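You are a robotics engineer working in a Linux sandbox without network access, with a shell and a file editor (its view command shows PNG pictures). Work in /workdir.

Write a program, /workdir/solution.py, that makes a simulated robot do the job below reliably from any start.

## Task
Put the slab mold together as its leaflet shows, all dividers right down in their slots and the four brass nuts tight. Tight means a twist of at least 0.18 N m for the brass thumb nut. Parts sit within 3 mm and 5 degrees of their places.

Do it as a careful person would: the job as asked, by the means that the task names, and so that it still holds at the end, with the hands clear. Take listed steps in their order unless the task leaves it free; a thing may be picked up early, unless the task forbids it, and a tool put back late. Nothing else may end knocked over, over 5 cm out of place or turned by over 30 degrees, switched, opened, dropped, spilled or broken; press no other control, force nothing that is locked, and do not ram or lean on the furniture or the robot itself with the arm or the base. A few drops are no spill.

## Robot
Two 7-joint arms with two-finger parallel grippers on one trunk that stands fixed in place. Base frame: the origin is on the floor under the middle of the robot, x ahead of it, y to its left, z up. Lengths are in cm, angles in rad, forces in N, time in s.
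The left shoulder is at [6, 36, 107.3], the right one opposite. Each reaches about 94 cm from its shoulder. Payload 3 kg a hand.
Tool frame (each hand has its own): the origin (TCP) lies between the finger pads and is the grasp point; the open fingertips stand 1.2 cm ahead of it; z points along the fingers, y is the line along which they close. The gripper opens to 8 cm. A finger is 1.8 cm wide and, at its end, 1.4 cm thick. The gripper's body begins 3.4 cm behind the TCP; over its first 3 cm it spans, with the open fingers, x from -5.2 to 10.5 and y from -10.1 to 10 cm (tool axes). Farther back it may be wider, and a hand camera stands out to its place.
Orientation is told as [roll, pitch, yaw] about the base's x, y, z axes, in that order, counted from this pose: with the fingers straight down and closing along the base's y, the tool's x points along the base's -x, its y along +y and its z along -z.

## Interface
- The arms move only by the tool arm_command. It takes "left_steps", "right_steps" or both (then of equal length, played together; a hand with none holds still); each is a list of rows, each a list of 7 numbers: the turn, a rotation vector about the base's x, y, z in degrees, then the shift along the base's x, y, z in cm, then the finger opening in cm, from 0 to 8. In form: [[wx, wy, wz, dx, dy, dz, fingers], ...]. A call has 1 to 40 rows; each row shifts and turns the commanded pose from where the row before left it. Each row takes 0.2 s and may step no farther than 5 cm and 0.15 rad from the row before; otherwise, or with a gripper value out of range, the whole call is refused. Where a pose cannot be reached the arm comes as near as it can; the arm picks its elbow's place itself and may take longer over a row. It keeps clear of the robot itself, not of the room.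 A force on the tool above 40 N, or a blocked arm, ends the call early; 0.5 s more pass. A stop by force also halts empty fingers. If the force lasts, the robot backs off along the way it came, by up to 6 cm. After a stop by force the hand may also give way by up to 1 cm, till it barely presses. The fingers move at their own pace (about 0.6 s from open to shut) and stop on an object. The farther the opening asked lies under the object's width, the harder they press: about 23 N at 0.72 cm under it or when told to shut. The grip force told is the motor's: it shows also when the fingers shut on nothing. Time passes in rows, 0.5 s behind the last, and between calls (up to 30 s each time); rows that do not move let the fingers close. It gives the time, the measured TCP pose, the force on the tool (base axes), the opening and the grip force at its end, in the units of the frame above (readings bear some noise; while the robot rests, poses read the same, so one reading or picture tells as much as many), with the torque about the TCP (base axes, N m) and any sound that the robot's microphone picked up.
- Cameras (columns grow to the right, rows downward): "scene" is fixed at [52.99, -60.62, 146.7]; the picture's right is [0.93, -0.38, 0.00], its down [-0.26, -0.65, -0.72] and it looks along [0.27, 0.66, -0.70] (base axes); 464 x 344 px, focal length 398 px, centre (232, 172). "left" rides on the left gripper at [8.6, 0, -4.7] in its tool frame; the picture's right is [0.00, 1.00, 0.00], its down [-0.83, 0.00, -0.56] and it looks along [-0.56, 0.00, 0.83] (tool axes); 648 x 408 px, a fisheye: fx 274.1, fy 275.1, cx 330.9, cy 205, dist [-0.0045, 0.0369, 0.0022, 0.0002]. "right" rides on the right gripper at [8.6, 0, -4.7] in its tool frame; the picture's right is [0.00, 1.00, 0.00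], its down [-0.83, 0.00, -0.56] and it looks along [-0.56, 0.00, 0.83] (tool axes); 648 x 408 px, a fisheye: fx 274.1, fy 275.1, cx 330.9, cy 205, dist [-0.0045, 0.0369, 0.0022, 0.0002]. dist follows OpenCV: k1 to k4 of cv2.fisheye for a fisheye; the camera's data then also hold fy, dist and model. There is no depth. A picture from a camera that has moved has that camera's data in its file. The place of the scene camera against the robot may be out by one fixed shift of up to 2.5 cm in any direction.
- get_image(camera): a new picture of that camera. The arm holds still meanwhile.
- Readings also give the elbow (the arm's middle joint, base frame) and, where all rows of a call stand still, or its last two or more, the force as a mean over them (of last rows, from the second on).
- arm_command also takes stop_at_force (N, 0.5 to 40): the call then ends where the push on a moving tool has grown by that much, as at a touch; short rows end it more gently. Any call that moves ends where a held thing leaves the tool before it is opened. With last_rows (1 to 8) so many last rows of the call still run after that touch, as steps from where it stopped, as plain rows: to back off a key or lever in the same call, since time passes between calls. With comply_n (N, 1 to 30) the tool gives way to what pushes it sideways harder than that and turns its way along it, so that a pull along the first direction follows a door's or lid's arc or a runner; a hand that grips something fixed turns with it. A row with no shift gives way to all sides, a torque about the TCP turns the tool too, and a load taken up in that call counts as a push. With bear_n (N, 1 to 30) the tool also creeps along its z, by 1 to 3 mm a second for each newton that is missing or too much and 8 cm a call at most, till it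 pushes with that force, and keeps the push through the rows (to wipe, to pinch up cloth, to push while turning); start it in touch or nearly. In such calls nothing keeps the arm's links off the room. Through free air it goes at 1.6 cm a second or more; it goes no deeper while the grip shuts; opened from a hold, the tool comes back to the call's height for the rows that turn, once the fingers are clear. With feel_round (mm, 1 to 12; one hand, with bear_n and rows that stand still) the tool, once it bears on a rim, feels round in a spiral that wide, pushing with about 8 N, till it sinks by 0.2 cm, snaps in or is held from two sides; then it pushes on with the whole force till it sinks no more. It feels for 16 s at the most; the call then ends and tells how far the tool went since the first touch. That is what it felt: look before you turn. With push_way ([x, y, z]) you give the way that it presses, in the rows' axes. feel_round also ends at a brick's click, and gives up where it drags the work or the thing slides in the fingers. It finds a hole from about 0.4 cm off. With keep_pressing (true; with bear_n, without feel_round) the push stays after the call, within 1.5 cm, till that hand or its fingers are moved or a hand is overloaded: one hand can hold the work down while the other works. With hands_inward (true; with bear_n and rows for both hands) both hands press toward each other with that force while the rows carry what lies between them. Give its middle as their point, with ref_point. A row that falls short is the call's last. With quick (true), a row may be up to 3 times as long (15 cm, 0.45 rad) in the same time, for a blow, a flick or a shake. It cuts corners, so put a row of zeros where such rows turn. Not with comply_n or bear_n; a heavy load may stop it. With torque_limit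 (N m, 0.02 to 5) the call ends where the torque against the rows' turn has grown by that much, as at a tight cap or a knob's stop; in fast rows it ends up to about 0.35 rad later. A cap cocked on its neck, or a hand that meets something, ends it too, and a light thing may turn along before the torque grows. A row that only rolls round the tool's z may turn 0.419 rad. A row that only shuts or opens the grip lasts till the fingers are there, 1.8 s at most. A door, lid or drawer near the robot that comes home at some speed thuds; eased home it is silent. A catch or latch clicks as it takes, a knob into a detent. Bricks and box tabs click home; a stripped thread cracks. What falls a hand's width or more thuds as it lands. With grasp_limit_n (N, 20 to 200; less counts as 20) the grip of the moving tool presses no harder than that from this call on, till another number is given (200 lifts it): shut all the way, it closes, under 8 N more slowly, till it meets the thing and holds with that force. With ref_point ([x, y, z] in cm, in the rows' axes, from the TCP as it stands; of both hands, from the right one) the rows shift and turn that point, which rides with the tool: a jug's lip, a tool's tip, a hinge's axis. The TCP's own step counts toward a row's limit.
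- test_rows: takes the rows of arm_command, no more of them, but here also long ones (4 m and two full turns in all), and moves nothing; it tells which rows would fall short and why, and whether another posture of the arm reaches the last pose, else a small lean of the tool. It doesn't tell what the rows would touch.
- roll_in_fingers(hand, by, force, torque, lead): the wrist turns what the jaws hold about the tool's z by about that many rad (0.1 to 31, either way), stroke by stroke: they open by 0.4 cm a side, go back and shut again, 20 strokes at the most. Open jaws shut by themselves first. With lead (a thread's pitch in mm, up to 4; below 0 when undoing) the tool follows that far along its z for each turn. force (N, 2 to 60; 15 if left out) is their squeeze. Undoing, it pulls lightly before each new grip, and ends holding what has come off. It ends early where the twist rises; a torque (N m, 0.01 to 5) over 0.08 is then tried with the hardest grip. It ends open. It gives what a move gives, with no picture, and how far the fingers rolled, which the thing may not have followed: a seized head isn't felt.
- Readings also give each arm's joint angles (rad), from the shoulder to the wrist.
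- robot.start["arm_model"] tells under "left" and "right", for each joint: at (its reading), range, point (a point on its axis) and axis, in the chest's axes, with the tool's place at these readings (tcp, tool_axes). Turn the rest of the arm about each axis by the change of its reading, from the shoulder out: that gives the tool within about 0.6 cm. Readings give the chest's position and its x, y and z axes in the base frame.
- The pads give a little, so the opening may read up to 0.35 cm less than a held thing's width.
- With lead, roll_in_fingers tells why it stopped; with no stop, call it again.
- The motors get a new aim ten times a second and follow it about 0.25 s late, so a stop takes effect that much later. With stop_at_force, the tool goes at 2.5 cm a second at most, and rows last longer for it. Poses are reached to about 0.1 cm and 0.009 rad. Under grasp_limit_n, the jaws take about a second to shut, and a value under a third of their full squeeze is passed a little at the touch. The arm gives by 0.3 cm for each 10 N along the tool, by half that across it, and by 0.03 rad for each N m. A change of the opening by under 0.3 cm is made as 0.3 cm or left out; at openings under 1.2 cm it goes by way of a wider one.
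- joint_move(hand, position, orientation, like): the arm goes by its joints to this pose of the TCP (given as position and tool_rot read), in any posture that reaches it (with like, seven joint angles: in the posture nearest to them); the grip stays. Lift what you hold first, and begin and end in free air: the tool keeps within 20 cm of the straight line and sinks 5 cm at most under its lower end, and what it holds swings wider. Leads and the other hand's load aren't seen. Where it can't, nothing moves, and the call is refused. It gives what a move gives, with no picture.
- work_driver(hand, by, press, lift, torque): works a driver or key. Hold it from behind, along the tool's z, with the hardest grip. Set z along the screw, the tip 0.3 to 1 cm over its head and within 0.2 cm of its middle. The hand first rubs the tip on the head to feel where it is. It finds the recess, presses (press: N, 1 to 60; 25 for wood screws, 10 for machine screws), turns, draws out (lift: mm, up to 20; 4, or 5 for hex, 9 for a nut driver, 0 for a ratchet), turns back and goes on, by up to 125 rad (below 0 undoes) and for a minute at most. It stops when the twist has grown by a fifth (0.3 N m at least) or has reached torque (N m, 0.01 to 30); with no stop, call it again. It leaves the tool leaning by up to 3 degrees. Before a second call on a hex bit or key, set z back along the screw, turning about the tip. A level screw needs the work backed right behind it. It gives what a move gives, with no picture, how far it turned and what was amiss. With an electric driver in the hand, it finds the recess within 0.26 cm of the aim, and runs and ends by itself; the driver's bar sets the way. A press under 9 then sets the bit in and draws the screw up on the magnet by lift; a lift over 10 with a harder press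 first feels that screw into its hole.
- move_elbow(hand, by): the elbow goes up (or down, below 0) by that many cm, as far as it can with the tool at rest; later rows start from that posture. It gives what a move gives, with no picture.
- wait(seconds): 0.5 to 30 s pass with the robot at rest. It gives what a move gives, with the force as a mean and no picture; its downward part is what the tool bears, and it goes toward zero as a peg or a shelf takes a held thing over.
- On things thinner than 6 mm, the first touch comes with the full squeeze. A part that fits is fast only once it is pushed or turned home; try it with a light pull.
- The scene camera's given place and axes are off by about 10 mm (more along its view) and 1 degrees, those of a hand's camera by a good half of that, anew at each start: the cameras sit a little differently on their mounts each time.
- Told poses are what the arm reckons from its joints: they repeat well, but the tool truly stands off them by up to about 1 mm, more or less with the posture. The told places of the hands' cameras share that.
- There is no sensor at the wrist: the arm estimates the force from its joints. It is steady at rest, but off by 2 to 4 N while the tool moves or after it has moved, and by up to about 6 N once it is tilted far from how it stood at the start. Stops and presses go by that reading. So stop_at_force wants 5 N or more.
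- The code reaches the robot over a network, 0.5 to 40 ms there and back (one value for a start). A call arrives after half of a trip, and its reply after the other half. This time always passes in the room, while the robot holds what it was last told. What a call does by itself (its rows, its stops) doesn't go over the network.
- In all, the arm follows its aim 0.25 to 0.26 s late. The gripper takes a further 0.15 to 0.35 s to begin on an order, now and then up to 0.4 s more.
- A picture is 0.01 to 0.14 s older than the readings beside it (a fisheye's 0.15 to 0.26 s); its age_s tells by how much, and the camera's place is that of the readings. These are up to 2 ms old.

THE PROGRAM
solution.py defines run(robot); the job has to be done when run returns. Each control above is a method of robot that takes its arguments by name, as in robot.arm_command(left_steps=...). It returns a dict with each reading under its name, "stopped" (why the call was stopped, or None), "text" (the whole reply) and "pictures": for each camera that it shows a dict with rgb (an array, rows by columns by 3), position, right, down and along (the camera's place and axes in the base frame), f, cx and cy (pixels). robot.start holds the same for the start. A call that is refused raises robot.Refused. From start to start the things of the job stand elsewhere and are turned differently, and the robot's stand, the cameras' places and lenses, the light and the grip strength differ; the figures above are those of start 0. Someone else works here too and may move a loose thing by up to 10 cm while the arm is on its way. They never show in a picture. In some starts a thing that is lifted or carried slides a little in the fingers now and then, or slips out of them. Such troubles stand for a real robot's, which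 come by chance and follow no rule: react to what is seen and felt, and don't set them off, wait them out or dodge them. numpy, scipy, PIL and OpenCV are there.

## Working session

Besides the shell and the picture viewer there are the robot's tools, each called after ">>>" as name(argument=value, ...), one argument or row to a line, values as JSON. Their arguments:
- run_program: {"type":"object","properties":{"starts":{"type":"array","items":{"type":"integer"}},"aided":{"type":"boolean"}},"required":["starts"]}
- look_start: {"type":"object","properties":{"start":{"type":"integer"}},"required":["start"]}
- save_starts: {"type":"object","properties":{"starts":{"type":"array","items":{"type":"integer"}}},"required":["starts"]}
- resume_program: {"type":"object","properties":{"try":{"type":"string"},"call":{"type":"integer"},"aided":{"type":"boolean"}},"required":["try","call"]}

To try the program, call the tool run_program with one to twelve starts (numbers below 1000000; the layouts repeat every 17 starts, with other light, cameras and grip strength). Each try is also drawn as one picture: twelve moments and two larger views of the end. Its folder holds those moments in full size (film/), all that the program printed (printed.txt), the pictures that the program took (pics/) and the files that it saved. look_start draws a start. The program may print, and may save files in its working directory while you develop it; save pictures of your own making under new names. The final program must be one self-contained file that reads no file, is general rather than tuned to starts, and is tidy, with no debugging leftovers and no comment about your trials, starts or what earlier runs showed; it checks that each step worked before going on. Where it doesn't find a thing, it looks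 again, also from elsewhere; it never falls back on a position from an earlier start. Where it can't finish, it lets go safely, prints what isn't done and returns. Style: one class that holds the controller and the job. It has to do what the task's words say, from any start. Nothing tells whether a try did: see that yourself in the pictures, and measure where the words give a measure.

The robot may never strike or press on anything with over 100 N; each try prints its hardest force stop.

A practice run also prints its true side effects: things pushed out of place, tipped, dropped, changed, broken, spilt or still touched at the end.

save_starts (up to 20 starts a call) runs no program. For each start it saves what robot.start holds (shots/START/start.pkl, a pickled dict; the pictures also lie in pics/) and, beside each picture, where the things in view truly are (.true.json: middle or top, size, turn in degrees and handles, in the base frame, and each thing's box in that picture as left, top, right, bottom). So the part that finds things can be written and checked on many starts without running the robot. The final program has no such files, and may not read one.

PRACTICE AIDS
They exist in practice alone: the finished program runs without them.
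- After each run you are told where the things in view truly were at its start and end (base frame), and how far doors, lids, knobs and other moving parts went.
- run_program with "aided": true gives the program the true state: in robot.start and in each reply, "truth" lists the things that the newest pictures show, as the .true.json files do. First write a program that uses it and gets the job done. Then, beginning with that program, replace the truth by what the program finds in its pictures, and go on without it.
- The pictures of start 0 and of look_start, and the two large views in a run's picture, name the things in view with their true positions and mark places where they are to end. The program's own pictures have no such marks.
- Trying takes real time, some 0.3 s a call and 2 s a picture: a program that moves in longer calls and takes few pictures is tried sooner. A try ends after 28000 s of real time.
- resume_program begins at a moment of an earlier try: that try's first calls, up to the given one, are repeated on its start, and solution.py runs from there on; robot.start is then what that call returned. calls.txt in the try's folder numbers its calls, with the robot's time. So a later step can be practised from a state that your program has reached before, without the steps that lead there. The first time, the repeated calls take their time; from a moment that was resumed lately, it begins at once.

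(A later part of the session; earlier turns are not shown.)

```bash
cd /workdir && cat src/e_job.py
```

```text
    # ------------------------------------------------------------------ keeping track

    def views_from(self, hand, frames):
        return [self.look(hand, ARM_SPREAD) for frame in frames
                if self.spare_reach(hand, frame) > 1.4 and self.travel(hand, frame, 8.)]

    def sweep(self):
        """Pictures of the whole table from straight above, from places that change each time."""
        views, shift = [], (0, 3, -3)[self.sweeps % 3]
        self.sweeps += 1
        for hand, side in sorted(SIDE.items(), reverse=True):
            ys = [y + shift for y in (-26, -15, -4, 7, 20, 32, 44, 56) if side * (y - 6) > -3][::-side]
            places = [(63 + abs(shift), y) for y in ys] + [(80 + shift, y) for y in ys[::-1]]
            frames = [tool((x, y, self.table + 20), 0) for x, y in places]
            views += self.views_from(hand, [tool(frame[:3, 3], self.wrist_middle(hand, frame) - 2.2 * side, .5)
                                            for frame in frames])
        return views

    def circle(self, place):
        """Pictures of one place from all round."""
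        hand = 'left' if place[1] > 0 else 'right'
        middle = self.wrist_middle(hand, pose(place))
        frames = [tool((*place[:2], self.table + 17), middle + 1.2 * k) @ pose((3, 0, 0)) for k in range(-2, 3)]
        return self.views_from(hand, [self.within_reach(hand, frame) for frame in frames])

    def survey(self):
        """Finds the base, calibrates the cameras on it, then finds the parts and whatever else stands about."""
        views = self.sweep()
        places = self.base_places(views, WHITE)
        if not places:
            return False
        self.base = self.thing('base', places[0])
        x, y, _ = places[0][:3, 3]
        for hand, side in SIDE.items():
            aside = np.clip(y + 5 * side, *sorted((0, 36 * side)))
            frames = [tool((x - back, aside, self.table + 17), yaw * side, lean)
                      for back, yaw, lean in ((6, -1.57, 0), (8, 0, -.35), (12, 0, .17), (8, 1.05, 0))]
            views += self.views_from(hand, frames)
        if not self.calibrate(views):
            return False
        self.things, self.home = [self.base], self.where(self.base)
        self.take_stock(views)
        self.scenery = self.clutter
        return True

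    def take_stock(self, views):
        """Finds the missing parts, looking closer at those that don't stand upright, and maps the rest."""
        self.find_parts(views)
        self.find_parts(views)
        for kind in self.missing():
            for place in self.patches(views, kind)[:4]:
                if kind in self.missing():
                    views = views + self.circle(place)
                    self.find_stray(views, kind, place)
        self.map_table(views)

    def search(self):
        """Looks over the table anew, after something turned out not to be where it was."""
        views = self.sweep()
        self.find_mold(views)
        self.confirm(views, self.loose())
        self.take_stock(views)

    def view_slot(self, kind, slot, hand, frame):
        """Pictures from over both ends of a slot, with the tool turned as it is at a pose."""
        over, views = self.overhead(hand, frame), []
        sight, eye = over[:3, :3] @ (-.37, 0, .93), (over @ self.mount[hand].frame)[:3, 3]
        ends = self.shapes[kind].bounds * (1, 0, 0) + (0, np.clip(inv(slot)[1, 3], -5, 5), WALL)
        for end in apply(self.where(self.base) @ slot, ends):
            shift = end + sight * (eye - end)[2] / sight[2] - eye
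            self.check(self.travel(hand, self.within_reach(hand, pose(shift) @ over)), 'the way to the mold is blocked')
            views.append(self.look(hand))
        return views

    def follow_holder(self, divider, before):
        """The holder is easily nudged: takes it and its other dividers to have moved as far as one of them has."""
        old, new = (level(*frame[:2, 3], 0, heading(frame)) for frame in (before, self.where(divider)))
        for holder in self.loose('holder'):
            inside = [thing for thing in self.loose(*DIVIDERS) if thing.carrier is None
                      and self.room(holder, self.where(holder), self.where(thing)[None, :3, 3]) < .1]
            if any(thing is divider for thing in inside):
                for item in [thing.link for thing in inside + [holder] if thing is not divider]:
                    item.frame, item.belief = new @ inv(old) @ item.frame, new @ inv(old) @ item.belief

    def measure_mold(self, views):
        self.check(self.measure(views, [self.base] + self.fitted()), 'the mold is not where it was')

    # ------------------------------------------------------------------ taking and setting down

    def follow_part(self, plan):
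        """The plan's tool pose, moved and turned as far as the part has turned out to be off."""
        moved = self.where(plan.part) @ inv(plan.start)
        return level(*apply(moved, plan.frame[:3, 3]), heading(moved)) @ pose(-plan.frame[:3, 3]) @ plan.frame

    def reach_to(self, part, hand, frame):
        self.move(hand, frame, step=.5, stop_at_force=10)
        self.check(norm((self.aim[hand] - frame)[:3, 3]) < .4, f'the way to a {NAME[part.kind]} is blocked')

    def approach(self, plan):
        """Puts the open fingers round the part, looking at it on the way; False if the plan no longer suits."""
        part, hand, back = plan.part, plan.hand, pose((0, 0, -3))
        things = [part] if part.slot is None else [self.base] + self.fitted()
        over = raised(plan.frame @ back, max(0, self.table + TRAVEL - 3.5 - (plan.frame @ back)[2, 3]))
        self.failed_picks.append(plan.frame)
        self.check(self.travel(hand, over, plan.opening), f'the way to a {NAME[part.kind]} is blocked')
        view = self.look(hand)
        self.check(self.measure([view], things, reach=1), f'a {NAME[part.kind]} is not where it was')
        self.follow_holder(part, plan.start)
        frame = self.follow_part(plan)
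        cost = self.pose_cost(hand, frame, plan.opening, self.obstacles(part), plan.grasp.give)
        if self.turned_round(part, view) or np.isinf(cost):
            self.failed_picks.pop()
            return False
        self.move(hand, raised(frame @ back, max(0, (self.aim[hand] - frame @ back)[2, 3])))
        self.move(hand, frame @ back, step=.5, stop_at_force=10)
        self.reach_to(part, hand, frame)
        if part.slot is None:
            view = self.look(hand)
            self.check(self.measure([view], things, (5, 2)) or part.match > .2,
                       f'a {NAME[part.kind]} is not where it was')
            self.reach_to(part, hand, frame := self.follow_part(plan))
        if plan.grasp.flat and part.kind in DIVIDERS:
            self.move(hand, raised(frame, -.6), step=.08, stop_at_force=6)
        plan.depth = (inv(frame) @ self.tool_pose(hand))[:3, 3] * plan.grasp.flat
        return True

    def shut_on(self, part, hand, grasp):
        """Shuts the fingers at a pose in the part's frame; tells whether they are on it."""
        width = self.span(part, grasp)
        if not .55 * width < self.grip(hand, 0.) < width + .3:
            return False
        part.carrier, part.slot, part.width, part.grasp = hand, None, width, link(inv(grasp))
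        part.link = link(np.eye(4), ASTRAY if abs(grasp[2, 1]) > .5 else GRASPED)
        return True

    def take(self, part, hand, grasp):
        """Shuts the fingers on the part, lifts it and measures how it sits in them."""
        opening, part.origin = self.opening[hand], self.where(part)
        if not (self.shut_on(part, hand, grasp) and self.rise(hand)):
            self.forget(part)
            self.grip(hand, opening)
            self.check(False, f'a {NAME[part.kind]} did not come along')
        self.measure([self.look(hand)], [part])

    def pick(self, plan):
        if not self.approach(plan):
            return False
        self.take(plan.part, plan.hand, plan.grasp.pose @ pose(plan.depth))
        self.failed_picks.pop()
        if plan.handover:
            self.hand_over(plan)
        return True

    def steady(self, part, view):
        """Measures the held part again; tells whether it sits in the fingers as it did."""
        frame = part.link.frame
        return self.measure([view], [part], (8, 4, 2)) and norm((part.link.frame - frame)[:3, 3]) < .25

    def hold_at(self, part, frame):
        """The tool pose that brings the held part to this pose."""
        return frame @ inv(self.in_hand(part))

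    def let_go(self, part, frame, spread):
        """Opens the hand, leaving the part at a pose on the table or on the base."""
        hand, opening = part.carrier, self.span(part, inv(self.in_hand(part)), .9)
        on_base = lowest(frame, part.shape.bounds[None])[0] > self.table + 1
        self.rest(part, self.base if on_base else None, frame, spread)
        self.grip(hand, opening)

    def set_down(self, part, frame):
        """Brings the held part over a pose, lowers it till it rests there and opens the hand."""
        hand, goal = part.carrier, self.hold_at(part, frame)
        there = self.travel(hand, raised(goal, 5))
        self.move(hand, raised(self.aim[hand], (goal - self.aim[hand])[2, 3] - .3), step=.25, stop_at_force=14)
        self.let_go(part, frame, ON_TABLE if part.kind not in DIVIDERS and frame[2, 2] > .9 else ASTRAY)
        self.check(there, 'the way to a free place is blocked')

    def spare_place(self, part):
        """A free place on the table for the held part, the way up that it is held; else where it came from."""
        hand, others, quarter = part.carrier, self.obstacles(), quarter_of(-self.in_hand(part)[2])
        least, best = np.inf, part.origin
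        for cost, frame in self.resting_places(part, quarter):
            goal = self.hold_at(part, frame)
            cost += abs(self.attitude(hand, goal) - self.attitude(hand, self.aim[hand]))[6]
            if cost < least and (cost := cost + self.pose_cost(hand, goal, part.width + .9, others)) < least:
                least, best = cost, frame
        return best

    def regrip(self, part):
        """Stands the held part on the table between the opened fingers, where it rights itself, and takes it anew."""
        hand, grasp, place = part.carrier, inv(part.grasp.frame), self.spare_place(part)
        self.set_down(part, place)
        self.move(hand, place @ grasp, step=.25, stop_at_force=8)
        view = self.look(hand)
        self.check(self.measure([view], [part], reach=2), f'a {NAME[part.kind]} is not where it was put')
        self.check(not self.turned_round(part, view), f'a {NAME[part.kind]} stands the other way round')
        along = (inv(place) @ self.where(part))[0, 3]
        self.move(hand, place @ pose((along, 0, 0)) @ grasp, step=.25, stop_at_force=8)
        self.take(part, hand, grasp)

    def hand_over(self, plan):
        """Holds out a part that was picked up flat, and takes it by its top with the other hand."""
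        part, giver, taker, grasp = plan.part, plan.hand, plan.handover.hand, plan.handover.pose
        self.check(self.travel(giver, self.hold_at(part, plan.handover.meeting)), 'the hands do not meet')
        self.check(self.measure([self.look(giver)], [part], reach=1), f'a {NAME[part.kind]} has shifted in the fingers')
        self.parked.discard(taker)
        ready = self.where(part) @ grasp @ pose((0, 0, -5))
        way = pose((0, 18 * SIDE[taker], 4)) @ ready, ready
        self.check(all(self.move(taker, stop, 4.) for stop in way), 'the hands do not meet')
        self.measure([self.look(taker)], [part])
        self.check(self.move(taker, self.where(part) @ grasp, step=.5, stop_at_force=10), 'the hands do not meet')
        self.check(self.shut_on(part, taker, grasp), f'a {NAME[part.kind]} was not handed over')
        part.origin = plan.goal
        self.grip(giver, WALL + 1.5)
        self.move(giver, self.aim[giver] @ pose((0, 0, -5)), step=1)
        self.move(giver, pose((0, 18 * SIDE[giver], 0)) @ self.aim[giver])
        self.park(giver)
        self.measure([self.look(taker)], [part])

    def drag(self, plan):
        """Presses the shut fingers on a part, draws it over the table and looks where it has come to lie."""
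        part, hand = plan.part, plan.hand
        self.failed_picks.append(plan.frame)
        self.check(self.travel(hand, self.overhead(hand, plan.frame), 0.), f'the way to a {NAME[part.kind]} is blocked')
        self.check(self.measure([self.look(hand)], [part]), f'a {NAME[part.kind]} is not where it was')
        self.move(hand, raised(plan.frame, -1), step=.25, stop_at_force=6)
        self.move(hand, pose(plan.way) @ self.aim[hand], step=.25, bear_n=7, push_way=[0, 0, -1])
        self.aim[hand] = self.tool_pose(hand)
        self.forget(part)
        self.search()

    def shift(self, parts, avoid=()):
        """Moves the handiest of these parts to a better place: turned up, else carried as it lies, else dragged."""
        quarters = [(part, quarter_of(self.where(part)[2])) for part in parts]
        tipping = cheapest(self.plan_tip(part) for part, quarter in quarters if part.kind == 'nut' and quarter)
        plan = (tipping or cheapest(self.plan_handover(part, self.resting_places(part, 0, avoid))
                                    for part, quarter in quarters if part.kind in WALLS and quarter % 2)
                or cheapest(self.plan_shift(part, avoid) for part in parts))
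        if not plan:
            plan = cheapest(map(self.plan_drag, parts))
            self.check(plan, f'a {NAME[parts[0].kind]} is out of reach')
            self.drag(plan)
        elif self.pick(plan):
            self.tried_places.append(plan.goal)
            self.set_down(plan.part, plan.goal)
            if tipping:
                self.forget(plan.part)
                self.search()

    # ------------------------------------------------------------------ fitting parts into the mold

    def slots(self, kind):
        """Where parts of a kind belong, in the base's frame, the ones nearer to the robot first."""
        frames = {'long': [level(0, s * STUD_Y, PLATE, (1 - s) * np.pi / 2) for s in (1, -1)],
                  'short': [level(s * SHORT_X, 0, PLATE, -s * np.pi / 2) for s in (1, -1)],
                  'blue': [level(0, s * BLUE_Y, PLATE) for s in (1, -1)],
                  'yellow': [level(x, 0, PLATE, np.pi / 2) for x in YELLOW_X],
                  'nut': [level(a * STUD_X, b * STUD_Y, PLATE + WALL) for a in (1, -1) for b in (1, -1)]}[kind]
        return sorted(frames, key=lambda frame: round((self.home @ frame)[0, 3]))

    def seat(self, part, slot):
        """The part's pose in its slot, shifted to where the grooves that take its ends have come to stand."""
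        if part.kind in TAKER:
            ends = []
            for end in apply(slot, part.shape.bounds * (1, 0, 0)):
                wall = min(self.fitted(TAKER[part.kind]), key=lambda wall: norm(wall.slot[:3, 3] - end))
< truncated 15 characters > ends.append(apply(wall.link.frame @ inv(wall.slot), end + (0, 0, WALL))[:2])
            slot = level(*np.mean(ends, 0), PLATE, np.arctan2(*(ends[1] - ends[0])[::-1]))
        return self.where(self.base) @ slot

    def miss(self, part, frame):
        """How far the two ends of a part's foot are off this pose, in its axes."""
        ends = part.shape.bounds * (.92, 0, 0)
        return apply(inv(frame) @ self.where(part), ends) - ends

    def line_up(self, part, frame):
        """Brings the held part to a pose, correcting the aim till the arm's reading is as near as it gets."""
        hand, goal = part.carrier, self.hold_at(part, frame)
        self.move(hand, goal, step=.6, stop_at_force=10)
        for attempt in range(14):
            self.reading = self.robot.wait(seconds=.5)
            miss = abs(self.miss(part, frame)).max(0)
            if (miss[:2].max() < .025 + .003 * attempt and miss[2] < .15) or miss.max() > .8:
                break
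            self.move(hand, self.aim[hand] @ pose(*.7 * twist(inv(self.tool_pose(hand)) @ goal).reshape(2, 3)))
        return miss.max() < .8

    def lower(self, part, frame):
        """Lowers the held part straight down to the height of a pose, or till it meets something."""
        goal = raised(self.aim[part.carrier], (frame - self.where(part))[2, 3])
        return self.move(part.carrier, goal, step=.2, stop_at_force=8)

    def wiggle(self, part, seat, size):
        """Works the held part to and fro while it sinks a little, so that it finds its way past an edge."""
        hand, start, phases = part.carrier, self.aim[part.carrier], np.linspace(0, 2 * np.pi, 121)[1:]
        ways = np.c_[.7 * size * np.sin(3 * phases), size * np.sin(9 * phases), -.08 * phases]
        self.follow(hand, [pose(seat[:3, :3] @ way) @ start for way in ways], stop_at_force=16)
        self.move(hand, raised(start, (self.aim[hand] - start)[2, 3]))

    def dip(self, part):
        """Sinks the held part past the top of its studs or grooves, so gently that it can't turn in the fingers.

        The arm yields where the part is caught: gives None if it isn't, -1 or 1 for one end, and 0 for both ends.
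        """
        hand, top = part.carrier, self.aim[part.carrier]
        self.move(hand, raised(top, -.25))
        start = raised(self.where(part), .25)
        for depth in np.arange(.4, 1.15, .1):
            self.move(hand, raised(top, -depth))
            lag, pitch = twist(inv(raised(start, -depth)) @ self.where(part))[[2, 4]]
            if lag > .2 or abs(pitch) > .0045:
                self.move(hand, top)
                return -np.sign(pitch) * (abs(pitch) > .003)
        return None

    def enter(self, part, seat):
        """Tries the held part on its slot till it goes in, each time where the tries so far make that likeliest.

        The places weighed are shifts along the part, and across it at its first and at its second end.
        """
        along, first, second = places = np.mgrid[-.48:.49:.04, -.36:.37:.04, -.36:.37:.04]
        chance = (1 + (along / .3) ** 2 + ((first + second) / .35) ** 2 + ((first - second) / .13) ** 2) ** -3
        on_studs, length = part.kind == 'long', np.ptp(part.shape.bounds[:, 0])
        height = (STUD_TOP - PLATE if on_studs else WALL) + .5
        for _ in range(24):
            x, a, b = places.reshape(3, -1)[:, ndimage.uniform_filter(chance, 5, mode='constant').argmax()]
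            if not self.line_up(part, seat @ level(x, (a + b) / 2, height, (b - a) / length)):
                break
            if (caught := self.dip(part)) is None:
                return True
            beyond = [abs(along - x)] * 2 if on_studs else (along - x, x - along)
            at_first = (beyond[0] > .09) | (abs(first - a) > .1)
            at_second = (beyond[1] > .09) | (abs(second - b) > .1)
            chance *= np.where(at_first | at_second, .5 ** abs(caught + at_first - at_second), .1)
        return False

    def insert(self, part, seat):
        """Lowers the held wall or divider into its slot; tells whether it is past all edges."""
        for size in (.18, .27, .36, 0) if self.enter(part, seat) else ():
            self.lower(part, raised(seat, -.2))
            if self.miss(part, seat)[:, 2].mean() < (.9 if size else 1.5):
                return True
            if size:
                self.wiggle(part, seat, size)
        return False

    def press_home(self, hand, part, seat):
        """Presses the middle of a part's top with one fingertip; tells whether it is right down."""
        top, grasp = part.shape.bounds[1, 2], inv(seat) @ self.aim[hand]
        tip = tool((0, 0, top), np.pi * (grasp[0, 0] > 0), np.arcsin(grasp[2, 0]))
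        tip = tip @ pose((0, self.opening[hand] / 2 + .6, 0))
        tip = seat @ raised(tip, top - lowest(tip, gripper_boxes(self.opening[hand])).min())
        self.move(hand, raised(self.aim[hand], 3.5), step=.5)
        self.move(hand, raised(tip, (self.aim[hand] - tip)[2, 3]))
        for force in (10, 22):
            self.move(hand, raised(tip, -1.2), step=.15, stop_at_force=force)
            self.reading = self.robot.wait(seconds=.5)
            height = (self.tool_pose(hand) - tip)[2, 3]
            if not .25 < height < 1:
                break
        return abs(height) < .25

    def start_nut(self, part, seat):
        """Lowers the held nut onto its stud, feeling round if it meets the tip; tells whether it is on the thread."""
        hand, tip = part.carrier, STUD_TOP - PLATE - WALL
        if not self.line_up(part, raised(seat, tip + .5)):
            return False
        self.lower(part, seat)
        if self.miss(part, seat)[0, 2] > tip - .35:
            self.move(hand, raised(self.aim[hand], .2))
            self.reading = self.robot.arm_command(**{hand + '_steps': [[0] * 7] * 3}, bear_n=8, feel_round=4)
            self.aim[hand] = self.tool_pose(hand)
        return self.holds(part) and .2 < self.miss(part, seat)[0, 2] < tip - .35

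    def tighten(self, hand, slot):
        """Runs a started nut down its stud; tells whether it has twice met the torque that makes it tight."""
        stops = 0
        for call in range(12):
            self.reading = self.robot.roll_in_fingers(hand=hand, by=4 * np.pi if call else np.pi, force=23, lead=1,
                                                      torque=TIGHT if call < 8 else .85 * TIGHT)
            self.aim[hand], self.opening[hand] = self.tool_pose(hand), self.reading[hand + '_grip_width']
            stops += call > 0 and 'torque' in (self.reading['stopped'] or '')
            if stops == 2:
                return True
            self.measure([self.look(hand)], [self.base] + self.fitted(), (8, 4, 2))
            axis = apply(self.where(self.base) @ slot, (0, 0, .55 + FINGERTIP))
            self.move(hand, tool(axis, heading(self.aim[hand] @ DOWN)), step=.3, stop_at_force=10)
        return False

    def put_in(self, part, slot, views):
        """Starts the held part in its slot, as measured in these pictures, gripping it anew after each failure."""
        hand = part.carrier
        for attempt in range(4):
            if attempt or not part.matches:
                self.regrip(part)
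            goal = self.hold_at(part, self.where(self.base) @ slot)
            views = self.view_slot(part.kind, slot, hand, goal) if attempt else views
            self.check(self.travel(hand, self.overhead(hand, goal)), 'the way to the mold is blocked')
            view = self.look(hand)
            self.measure_mold([view])
            self.measure_mold(views)
            start = self.start_nut if part.kind == 'nut' else self.insert
            if self.steady(part, view) and start(part, self.seat(part, slot)):
                return
        self.check(False, f'a {NAME[part.kind]} does not go in')

    def finish(self, hand, part, slot):
        """Tightens or presses home a part that is started in its slot, and checks how it sits."""
        if part.kind == 'nut':
            self.rest(part, self.base, self.where(self.base) @ slot, IN_MOLD)
            done = self.tighten(hand, slot)
        else:
            self.let_go(part, self.where(self.base) @ slot, IN_MOLD)
            done = self.press_home(hand, part, self.seat(part, slot))
        self.rise(hand)
        self.measure([self.look(hand)], [part, self.base] + self.fitted(), (8, 4, 2))
        if part.kind == 'nut':
            self.park(hand)
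        self.check(done and part.match > .2, f'a {NAME[part.kind]} is not home')
        part.slot = slot

    def fill(self, kind, slot):
        """One attempt to fill a slot; tells whether it is filled. What lies in the slot's way goes first."""
        if self.work_place is not None and not self.slide_base(self.work_place, 2.5):
            return False
        base, turns = self.where(self.base), {'blue': 2, 'yellow': 2, 'nut': 8}.get(kind, 1)
        goals = [(0, base @ slot @ pose(turn=(0, 0, 2 * np.pi * k / turns))) for k in range(turns)]
        empty = self.thing(kind, base @ slot)
        parts = [part for part in self.loose(*COUNT)
                 if self.room(empty, base @ slot, apply(self.where(part), part.shape.skin)) < .3] or self.loose(kind)
        self.check(parts, f'a {NAME[kind]} is not to be found')
        limit = .1 if kind == 'nut' else 3 if kind in WALLS else np.inf
        plan = cheapest(self.plan(part, [g for g in self.grasps(part) if g.ready and g.cost < limit], goals)
                        or self.plan_handover(part, goals) for part in parts if part.kind == kind)
        if not plan:
            self.shift(parts)
            return False
        part, slot = plan.part, inv(base) @ plan.goal
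        hand, grasp = (plan.handover.hand, plan.handover.pose) if plan.handover else (plan.hand, plan.grasp.pose)
        if kind == 'nut' and norm((self.where(part) - plan.goal)[:3, 3]) < 1:
            if not self.approach(plan):
                return False
        else:
            views = self.view_slot(kind, slot, hand, plan.goal @ grasp)
            self.measure_mold(views)
            if not self.pick(plan):
                return False
            self.put_in(part, slot, views)
        self.finish(hand, part, slot)
        return True

    # ------------------------------------------------------------------ moving the base

    def lane(self, goal):
        start = self.where(self.base)
        return [pose(share * (goal - start)[:3, 3]) @ start for share in np.linspace(0, 1, 6)[1:]]

    def blocking(self, goal):
        lane = self.lane(goal)
        return [thing for thing in self.loose() if not thing.carrier and self.in_way(thing, self.where(thing), lane)]

    def working_place(self):
        """A pose of the base, drawn toward the robot, at which the hand nearer to the nuts reaches all studs."""
        nuts = [self.where(nut)[1, 3] for nut in self.loose('nut')]
        hand, places = 'left' if sum(nuts) >= 0 else 'right', []
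        for x, y in product(np.arange(0, 15.1, .5), range(-8, 9, 2)):
            frame = pose((-x, y, 0)) @ self.where(self.base)
            spare = min(self.spare_reach(hand, tool((frame @ slot)[:3, 3], 0)) for slot in self.slots('nut'))
            overhang = max(0, -1.5 - self.margin(self.base, frame))
            cost = .1 * x + .5 * abs(y) + 8 * max(0, 1.8 - spare) + 20 * overhang
            if cost < min((place[0] for place in places), default=np.inf):
                blocking = sum({'short': 1, 'nut': 2, 'long': 4}.get(thing.kind, 30) for thing in self.blocking(frame))
                places.append((cost + blocking, frame))
        return min(places, key=itemgetter(0))[1]

    def slide_base(self, goal, within):
        """One attempt to clear the way or to slide the mold by its nearer long wall; tells whether it is there."""
        if abs(self.miss(self.base, goal)[:, :2]).max() < within:
            return True
        if parts := [thing for thing in self.blocking(goal) if thing.kind != 'holder']:
            self.shift(parts, self.lane(goal))
            return False
        wall = min(self.fitted('long'), key=lambda wall: self.where(wall)[0, 3])
        grasps = [grasp for grasp in self.grasps(wall) if not grasp.turn[2] and abs(grasp.turn[0]) < .1]
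        plan = self.plan(wall, grasps, [(0, goal @ wall.link.frame)])
        self.check(plan, 'the mold is out of reach')
        if self.approach(plan):
            self.failed_picks.pop()
            self.grip(plan.hand, 0.)
            carried = inv(self.tool_pose(plan.hand)) @ self.where(self.base)
            for _ in range(4):
                self.move(plan.hand, goal @ inv(self.where(self.base)) @ self.aim[plan.hand], step=.6)
                slid = self.tool_pose(plan.hand) @ carried
                self.rest(self.base, None, level(*slid[:2, 3], self.table, heading(slid)), BASE_SPREAD)
            self.move(plan.hand, self.tool_pose(plan.hand))
            self.grip(plan.hand, plan.opening)
            self.rise(plan.hand)
            self.check(self.measure([self.look(plan.hand)], [self.base] + self.fitted(), reach=1),
                       'the mold did not follow the hand')
        return False

    def draw_base(self):
        """One attempt to draw the base to where the arms reach all of it; tells whether it is there."""
        self.work_place = self.working_place()
        return self.slide_base(self.work_place, .6)

    # ------------------------------------------------------------------ the job

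    def free_hands(self):
        """Sets down what the hands still hold; a part that got lost is forgotten."""
        for hand in SIDE:
            part = self.load(hand)
            with suppress(InterruptedError):
                if part and self.holds(part):
                    self.set_down(part, self.spare_place(part))
            if part and part.carrier == hand:
                self.forget(part)
                self.grip(hand, max(1.4, part.width + .9))

    def persist(self, attempt):
        """Repeats an attempt till it tells that its step is done, looking anew after each mishap."""
        mishaps = []
        for _ in range(30):
            try:
                if attempt():
                    return
            except InterruptedError as mishap:
                mishaps.append(str(mishap))
                print('Trying again:', mishap)
                self.free_hands()
                if len(mishaps) == 10:
                    break
                self.search()
        raise RuntimeError(mishaps[-1] if mishaps else 'it does not succeed')

    def steps(self):
        """The steps of the job in the leaflet's order, each as a name and an attempt."""
        for kind in COUNT:
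            for number, slot in enumerate(self.slots(kind), 1):
                yield f'{NAME[kind]} {number}', partial(self.fill, kind, slot)
                if (kind, number) == ('long', 1):
                    yield 'drawing the base near', self.draw_base
        yield 'putting the mold back', partial(self.slide_base, self.home, .25)
```

```bash
cd /workdir && cat src/b_see.py
```

```text
class MoldBuilder:
    """The controller and the job."""

    def __init__(self, robot):
        self.robot, self.reading = robot, robot.start
        self.shapes, self.things = mold_shapes(), []
        self.base = self.home = self.work_place = None
        self.table, self.ground, self.random = 74., None, np.random.default_rng(0)
        self.clutter = self.scenery = np.zeros((0, 3))
        chest = np.array(self.reading['chest position'])
        self.shoulder = {hand: chest + robot.start['arm_model'][hand]['point'][0] for hand in SIDE}
        self.aim = {hand: self.tool_pose(hand) for hand in SIDE}
        self.opening = {hand: 8. for hand in SIDE}
        self.parked, self.sweeps, self.failed_picks, self.tried_places = set(), 0, [], []
        self.balance = {hand: np.ones(3, np.float32) for hand in SIDE}
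        self.lens, self.mount = {}, {}
        for hand in SIDE:
            shot = robot.start['pictures'][hand]
            self.mount[hand] = link(inv(self.aim[hand]) @ told_camera(shot))
            self.lens[hand] = Record(centre=np.array([shot['cx'], shot['cy']]), dist=np.array(shot['dist']),
                                     focal=np.array([shot['f'], shot['fy']]), size=np.array(shot['rgb'].shape[1::-1]))

    # ------------------------------------------------------------------ things and their poses

    def tool_pose(self, hand):
        turn = Rotation.from_euler('xyz', self.reading[hand + '_tool_rot']).as_rotvec()
        return pose(self.reading[hand + '_position'], turn) @ DOWN

    def thing(self, kind, frame, spread=None):
        """A thing rides on the table (carrier None), on the base, or in a hand (carrier is the hand's name)."""
        spread = spread or (IN_HOLDER if kind in DIVIDERS else ON_TABLE)
        return Record(kind=kind, shape=self.shapes[kind], link=link(frame, spread), carrier=None, slot=None)

    def rest(self, part, carrier, frame, spread):
        part.carrier = carrier
        part.link = link(frame if carrier is None else inv(self.where(carrier)) @ frame, spread)

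    def forget(self, *things):
        self.things = [other for other in self.things if all(other is not thing for thing in things)]

    def fitted(self, *kinds):
        """The parts in the mold, or those of some kinds."""
        return [thing for thing in self.things if thing.slot is not None and thing.kind in (kinds or COUNT)]

    def loose(self, *kinds):
        """The things that lie about, or those of some kinds."""
        return [thing for thing in self.things if thing.slot is None and not isinstance(thing.carrier, str)
                and thing.kind in (kinds or (*COUNT, 'holder'))]

    def load(self, hand):
        """The part in a hand, if there is one."""
        return next((thing for thing in self.things if thing.carrier == hand), None)

    @staticmethod
    def in_hand(part):
        """A held part's pose in the tool's frame."""
        return part.link.frame @ part.grasp.frame

    def chain(self, thing, view=None):
        if thing.carrier is None:
            return [thing.link]
        if thing.carrier is self.base:
            return [self.base.link, thing.link]
        return [view.arms[thing.carrier] if view else link(self.tool_pose(thing.carrier)), thing.link, thing.grasp]

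    def where(self, thing, view=None):
        return product_of(self.chain(thing, view))

    def camera_chain(self, view):
        return [view.arms[view.hand], self.mount[view.hand]]

    def camera(self, view):
        return product_of(self.camera_chain(view))

    def scene(self, view, things):
        """The things, and after them both grippers, as they stood for this picture."""
        return ([(thing.shape, self.where(thing, view)) for thing in things]
                + [(view.grippers[hand], view.arms[hand].frame) for hand in SIDE])

    # ------------------------------------------------------------------ pictures

    def look(self, hand, spread=None):
        """A picture by a hand at rest. With a spread, fits may take the arm to be so far off its reading."""
        self.reading = self.robot.wait(seconds=.6)
        shot = self.robot.get_image(camera=hand)['pictures'][hand]
        view = Record(hand=hand, lens=self.lens[hand], arms={}, grippers={})
        for other in SIDE:
            boxes = gripper_boxes(self.reading[other + '_grip_width'], .15)
            boxes = np.delete(boxes, (3, 4), 0) if other == hand else boxes
            view.arms[other] = link(self.tool_pose(other))
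            view.grippers[other] = Record(material=HAND, boxes=boxes, posts=(), holes=(),
                                          bounds=np.array([boxes[:, 0].min(0), boxes[:, 1].max(0)]))
        view.arms[hand] = link(told_camera(shot) @ inv(self.mount[hand].belief), spread)
        self.balance_colours(view, np.float32(shot['rgb']))
        view.rgb, view.balance = shot['rgb'], self.balance[hand]
        view.classes = colour_classes(view.rgb * view.balance)
        return view

    def visible(self, view, points, things=()):
        """The pixels of points, and whether each is in the picture and hidden by neither a thing nor a gripper."""
        camera = self.camera(view)
        pixels = project(view.lens, apply(inv(camera), points))
        seen = in_picture(view.lens, pixels)
        ways = points[seen] - camera[:3, 3]
        distance = norm(ways, axis=1)
        seen[seen] = cast(camera[:3, 3], ways / distance[:, None], self.scene(view, things), 0)[0] > distance - .06
        return pixels, seen

    def balance_colours(self, view, raw):
        """Sets the camera's colour gains so that the bare table takes on its usual colour."""
        points = np.array(list(product(np.arange(59., 95), np.arange(-27., 44), [self.table])))
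        pixels, seen = self.visible(view, points, self.things)
        column, row = pixels[seen].round().astype(int).T
        log = np.log(raw[row, column] + 4)
        log = log[(np.ptp(log, axis=1) < .25) & (log.mean(1) > 3.8)]
        if len(log) > 40:
            usual = np.percentile(log, 40, axis=0)
            for _ in range(3):
                usual = np.median(log[np.argsort(np.ptp(log - usual, axis=1) + .3 * abs((log - usual).mean(1)))
                                      [:len(log) // 2]], 0)
            self.balance[view.hand] = np.float32(TOP_COLOUR[TABLE] / (np.exp(usual) - 4))

    # ------------------------------------------------------------------ fitting edges

    def expected_edges(self, view, scene, index, spacing):
        """The points on one shape's edges that should show in the picture, with the colour step across each."""
        (shape, frame), camera = scene[index], self.camera(view)
        eye, local = camera[:3, 3], inv(camera) @ frame
        points, tangents = [shape.points], [shape.tangents]
        for x, y, radius, foot, top, _ in shape.posts:
            away, z = inv(local)[:2, 3] - (x, y), np.arange(foot + .075, top, .15)
            for side in (-1, 1) if norm(away) > 1.05 * radius else ():
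                angle = np.arctan2(away[1], away[0]) + side * np.arccos(radius / norm(away))
                points.append(np.c_[x + radius * np.cos(angle) + 0 * z, y + radius * np.sin(angle) + 0 * z, z])
                tangents.append(np.tile((0, 0, 1.), (len(z), 1)))
        points, tangents = np.vstack(points), np.vstack(tangents)
        outward = np.vstack([shape.outward, 0 * points[len(shape.points):]])
        pixels = project(view.lens, apply(local, points))
        along = (project(view.lens, apply(local, points + .1 * SPACING * tangents)) - pixels) * 10
        keep = in_picture(view.lens, pixels) & (np.arange(len(points)) * .618034 % 1 < norm(along, axis=1) / spacing)
        ways = apply(frame, points[keep]) - eye
        distance = norm(ways, axis=1)
        keep[keep] = cast(eye, ways / distance[:, None], scene, self.table)[0] > distance - .06
        points, tangents, outward, pixels, along = (a[keep] for a in (points, tangents, outward, pixels, along))
        along /= norm(along, axis=1, keepdims=True)
        across = along[:, ::-1] * (1, -1)
        probes = pixels[:, None] + across[:, None] * np.array([-1.6, -.4, .4, 1.6, -3, 3])[:, None]
        rays = rays_of(view.lens, probes).reshape(-1, 3) @ camera[:3, :3].T
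        _, met, material, normals = cast(eye, rays, scene, self.table)
        upward, grazing = normals[:, 2:].clip(0, 1), (abs((normals * rays).sum(1)) < .12) & (met >= 0)
        colour = tone(TOP_COLOUR[material] * upward + SIDE_COLOUR[material] * (1 - upward)).reshape(-1, 6, 3)
        met, material, grazing = (a.reshape(-1, 6) for a in (met, material, grazing))
        step = colour[:, 2] - colour[:, 1]
        size = norm(step, axis=1)
        uneven = norm(colour[:, 0] - colour[:, 1], axis=1) + norm(colour[:, 3] - colour[:, 2], axis=1)
        keep = ((size > .2) & (uneven < .35 * size) & (material != HAND).all(1) & (met[:, 1:3] == index).any(1)
                & ~grazing[:, 1:3].any(1))
        aside = np.cross(tangents, points - inv(local)[:3, 3])
        aside /= norm(aside, axis=1, keepdims=True)
        jut = (aside * outward).sum(1, keepdims=True)
        points = (points - shape.rounding * aside * np.where(abs(jut) > 1, jut - np.sign(jut), .29 * jut))[keep]
        return Record(points=points, pixels=project(view.lens, apply(local, points)), along=along[keep],
                      across=across[keep], step=step[keep], crosswise=abs(tangents[keep, 1]) > .999)

    @staticmethod
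    def measure_edges(view, edges, search):
        """Finds each expected edge within so many pixels; sets where it was found and how much that counts."""
        shifts, rows = np.arange(-search - 2, search + 2.01, .5), np.arange(len(edges.pixels))
        spots = (edges.pixels[:, None, None] + edges.across[:, None, None] * shifts[:, None, None]
                 + edges.along[:, None, None] * np.array([[-.8], [.8]])).reshape(len(rows), -1, 2)
        profile = cv2.remap(np.float32(view.rgb), np.float32(spots), None, cv2.INTER_CUBIC) * view.balance
        profile = profile.reshape(len(rows), -1, 2, 3).mean(2)
        way = edges.step - .9 * edges.step.mean(1, keepdims=True)
        way /= norm(way, axis=1, keepdims=True)
        size = (edges.step * way).sum(1, keepdims=True)
        slope = 2 * ndimage.gaussian_filter1d((tone(profile) * way[:, None]).sum(2), 1.3, order=1)
        peaks = slope * (slope == ndimage.maximum_filter1d(slope, 3)) * (abs(shifts) <= search)
        best = (np.minimum(peaks, .25 * size) * np.exp(-.5 * (shifts / search) ** 2)).argmax(1).clip(3, len(shifts) - 4)
        edges.weight = ramp(peaks[rows, best] - np.maximum(.018, .04 * size[:, 0]), 0, .03)
        light = ndimage.gaussian_filter1d((profile.clip(0) / 255) ** 2.2, 1.3, axis=1, order=1)
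        slope = (light * light[rows, best][:, None]).sum(2)
        for _ in range(2):
            best = best - 1 + np.argmax([slope[rows, best + k] for k in (-1, 0, 1)], 0)
        before, peak, after = (slope[rows, best + k] for k in (-1, 0, 1))
        shift = shifts[best] + .25 * ((before - after) / np.minimum(before - 2 * peak + after, -1e-14)).clip(-1, 1)
        edges.found = edges.pixels + edges.across * shift[:, None]

    def edge_equations(self, edges, columns):
        """Sets the edges' misses in pixels and gives their derivatives by the links that have columns."""
        view, chain = edges.view, self.chain(edges.thing, edges.view)
        to_camera, world = inv(self.camera(view)), apply(product_of(chain), edges.points)
        pixels = project(view.lens, apply(to_camera, world[:, None] + np.r_[[[0, 0, 0]], np.eye(3) * 1e-3]))
        edges.miss = ((edges.found - pixels[:, 0]) * edges.across).sum(1)
        gradient = ((pixels[:, 1:] - pixels[:, :1]) * edges.across[:, None]).sum(2) * 1e3
        edges.normals = gradient / norm(gradient, axis=1, keepdims=True)
        slopes = np.zeros((len(world), 6 * len(columns)))
        for sign, links in ((1, chain), (-1, self.camera_chain(view))):
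            for k, item in enumerate(links):
                if id(item) in columns:
                    frame, first = product_of(links[:k + 1]), columns[id(item)]
                    local = gradient @ frame[:3, :3]
                    slopes[:, first:first + 6] += sign * np.c_[local, np.cross(apply(inv(frame), world), local)]
        if self.edge_on(edges.thing):
            slopes[np.ix_(~edges.crosswise, columns[id(edges.thing.link)] + np.array([0, 2, 4]))] = 0
        return slopes

    def fit(self, views, things, searches=(6, 3, 2)):
        """Fits the things' poses to the pictures, searching ever nearer; sets how well each one matches.

        A pose that is known much better than the width of a search is held fixed in it.
        """
        present = things + [other for other in self.things if all(other is not thing for thing in things)]
        links = [item for view in views for item in self.camera_chain(view)] + [thing.link for thing in things]
        for search in searches:
            free = list({id(item): item for item in links
                         if item.spread is not None and 40 * max(item.spread[:3]) >= search}.values())
            columns, priors = {id(item): 6 * k for k, item in enumerate(free)}, [inv(item.belief) for item in free]
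            stiffness = np.ravel([item.spread for item in free]) ** -2.
            measured = []
            for view in views:
                scene = self.scene(view, present)
                for index, thing in enumerate(things):
                    edges = self.expected_edges(view, scene, index, max(1.5, search / 2))
                    if len(edges.points):
                        edges.view, edges.thing = view, thing
                        self.measure_edges(view, edges, search)
                        measured.append(edges)
            for round_ in range(4):
                matrix = np.diag(stiffness)
                pull = -stiffness * np.ravel([twist(prior @ item.frame) for prior, item in zip(priors, free)])
                for edges in measured:
                    slopes = self.edge_equations(edges, columns)
                    weight = edges.weight / (1 + (edges.miss / max(.4, search / (2 + round_))) ** 2) / .36
                    matrix += slopes.T @ (slopes * weight[:, None])
                    pull += slopes.T @ (weight * edges.miss)
                for item, change in zip(free, np.linalg.solve(matrix, pull).reshape(-1, 2, 3)):
                    item.frame = item.frame @ pose(*change)
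        for thing in things:
            self.rate(thing, [edges for edges in measured if edges.thing is thing or edges.thing.carrier is thing])
            if thing.carrier is None:
                thing.link.belief = pose(np.r_[(thing.link.frame - thing.link.belief)[:2, 3], 0]) @ thing.link.belief
        return measured

    def measure(self, views, things, searches=(12, 6, 3, 2), reach=0):
        """Fits things to new pictures and tells whether the first matches; what doesn't match keeps its pose.

        With a reach, a first thing that doesn't match well is also tried from so many steps off to each side.
        """
        first, before = things[0], [(thing.link.frame, thing.link.belief) for thing in things]

        def trial(shift):
            for thing, poses in zip(things, before):
                thing.link.frame, thing.link.belief = poses
            first.link.frame, first.link.belief = (frame @ pose(.8 * np.array(shift)) for frame in before[0])
            self.fit(views, things, searches)
            return first.match * (first.shown > 15) - .04 * norm(shift)

        shift = 0, 0, 0
        if trial(shift) < .7 and reach:
            trial(shift := max(product(range(-reach, reach + 1), range(-reach, reach + 1), [0]), key=trial))
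        for thing, poses in zip(things, before):
            thing.matches = thing.shown > 15 and thing.match > (.5 if any(shift) or thing is self.base else .3)
            if not (thing.matches and first.matches):
                thing.link.frame, thing.link.belief = poses
        return first.matches

    def turned_round(self, part, view):
        """Whether a wall or nut that was just measured fits better the other way round; its pose is then corrected."""
        if part.kind in DIVIDERS or part.slot is not None:
            return False
        known, support = part.link, part.support
        part.link = link(known.frame @ reversal(part.kind), known.spread)
        self.fit([view], [part], (5, 3, 2))
        if part.support < support + 10:
            part.link = known
        return part.link is not known

    def rate(self, thing, measured):
        """Sets the number of a thing's edge points in view, and the number that match less those that don't.

        Its match is the share that match of those that tell its place lengthwise, or crosswise if that is less.
        """
        good = np.concatenate([[]] + [(abs(edges.miss) < 1) & (edges.weight > .2) for edges in measured])
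        normals = np.vstack([np.zeros((0, 3))] + [edges.normals for edges in measured])
        weights = (normals @ level(0, 0, 0, heading(self.where(thing)))[:3, :2]) ** 2
        thing.shown, thing.support = len(good), 2 * good.sum() - len(good)
        thing.match = min((good @ weights + 1) / (weights.sum(0) + 2))

    @staticmethod
    def edge_on(thing):
        """Whether a part is held by its faces, so that only its crosswise edges tell where it sits in their plane."""
        return isinstance(thing.carrier, str) and thing.kind != 'nut' and abs(thing.grasp.frame[1, 1]) > .9
```

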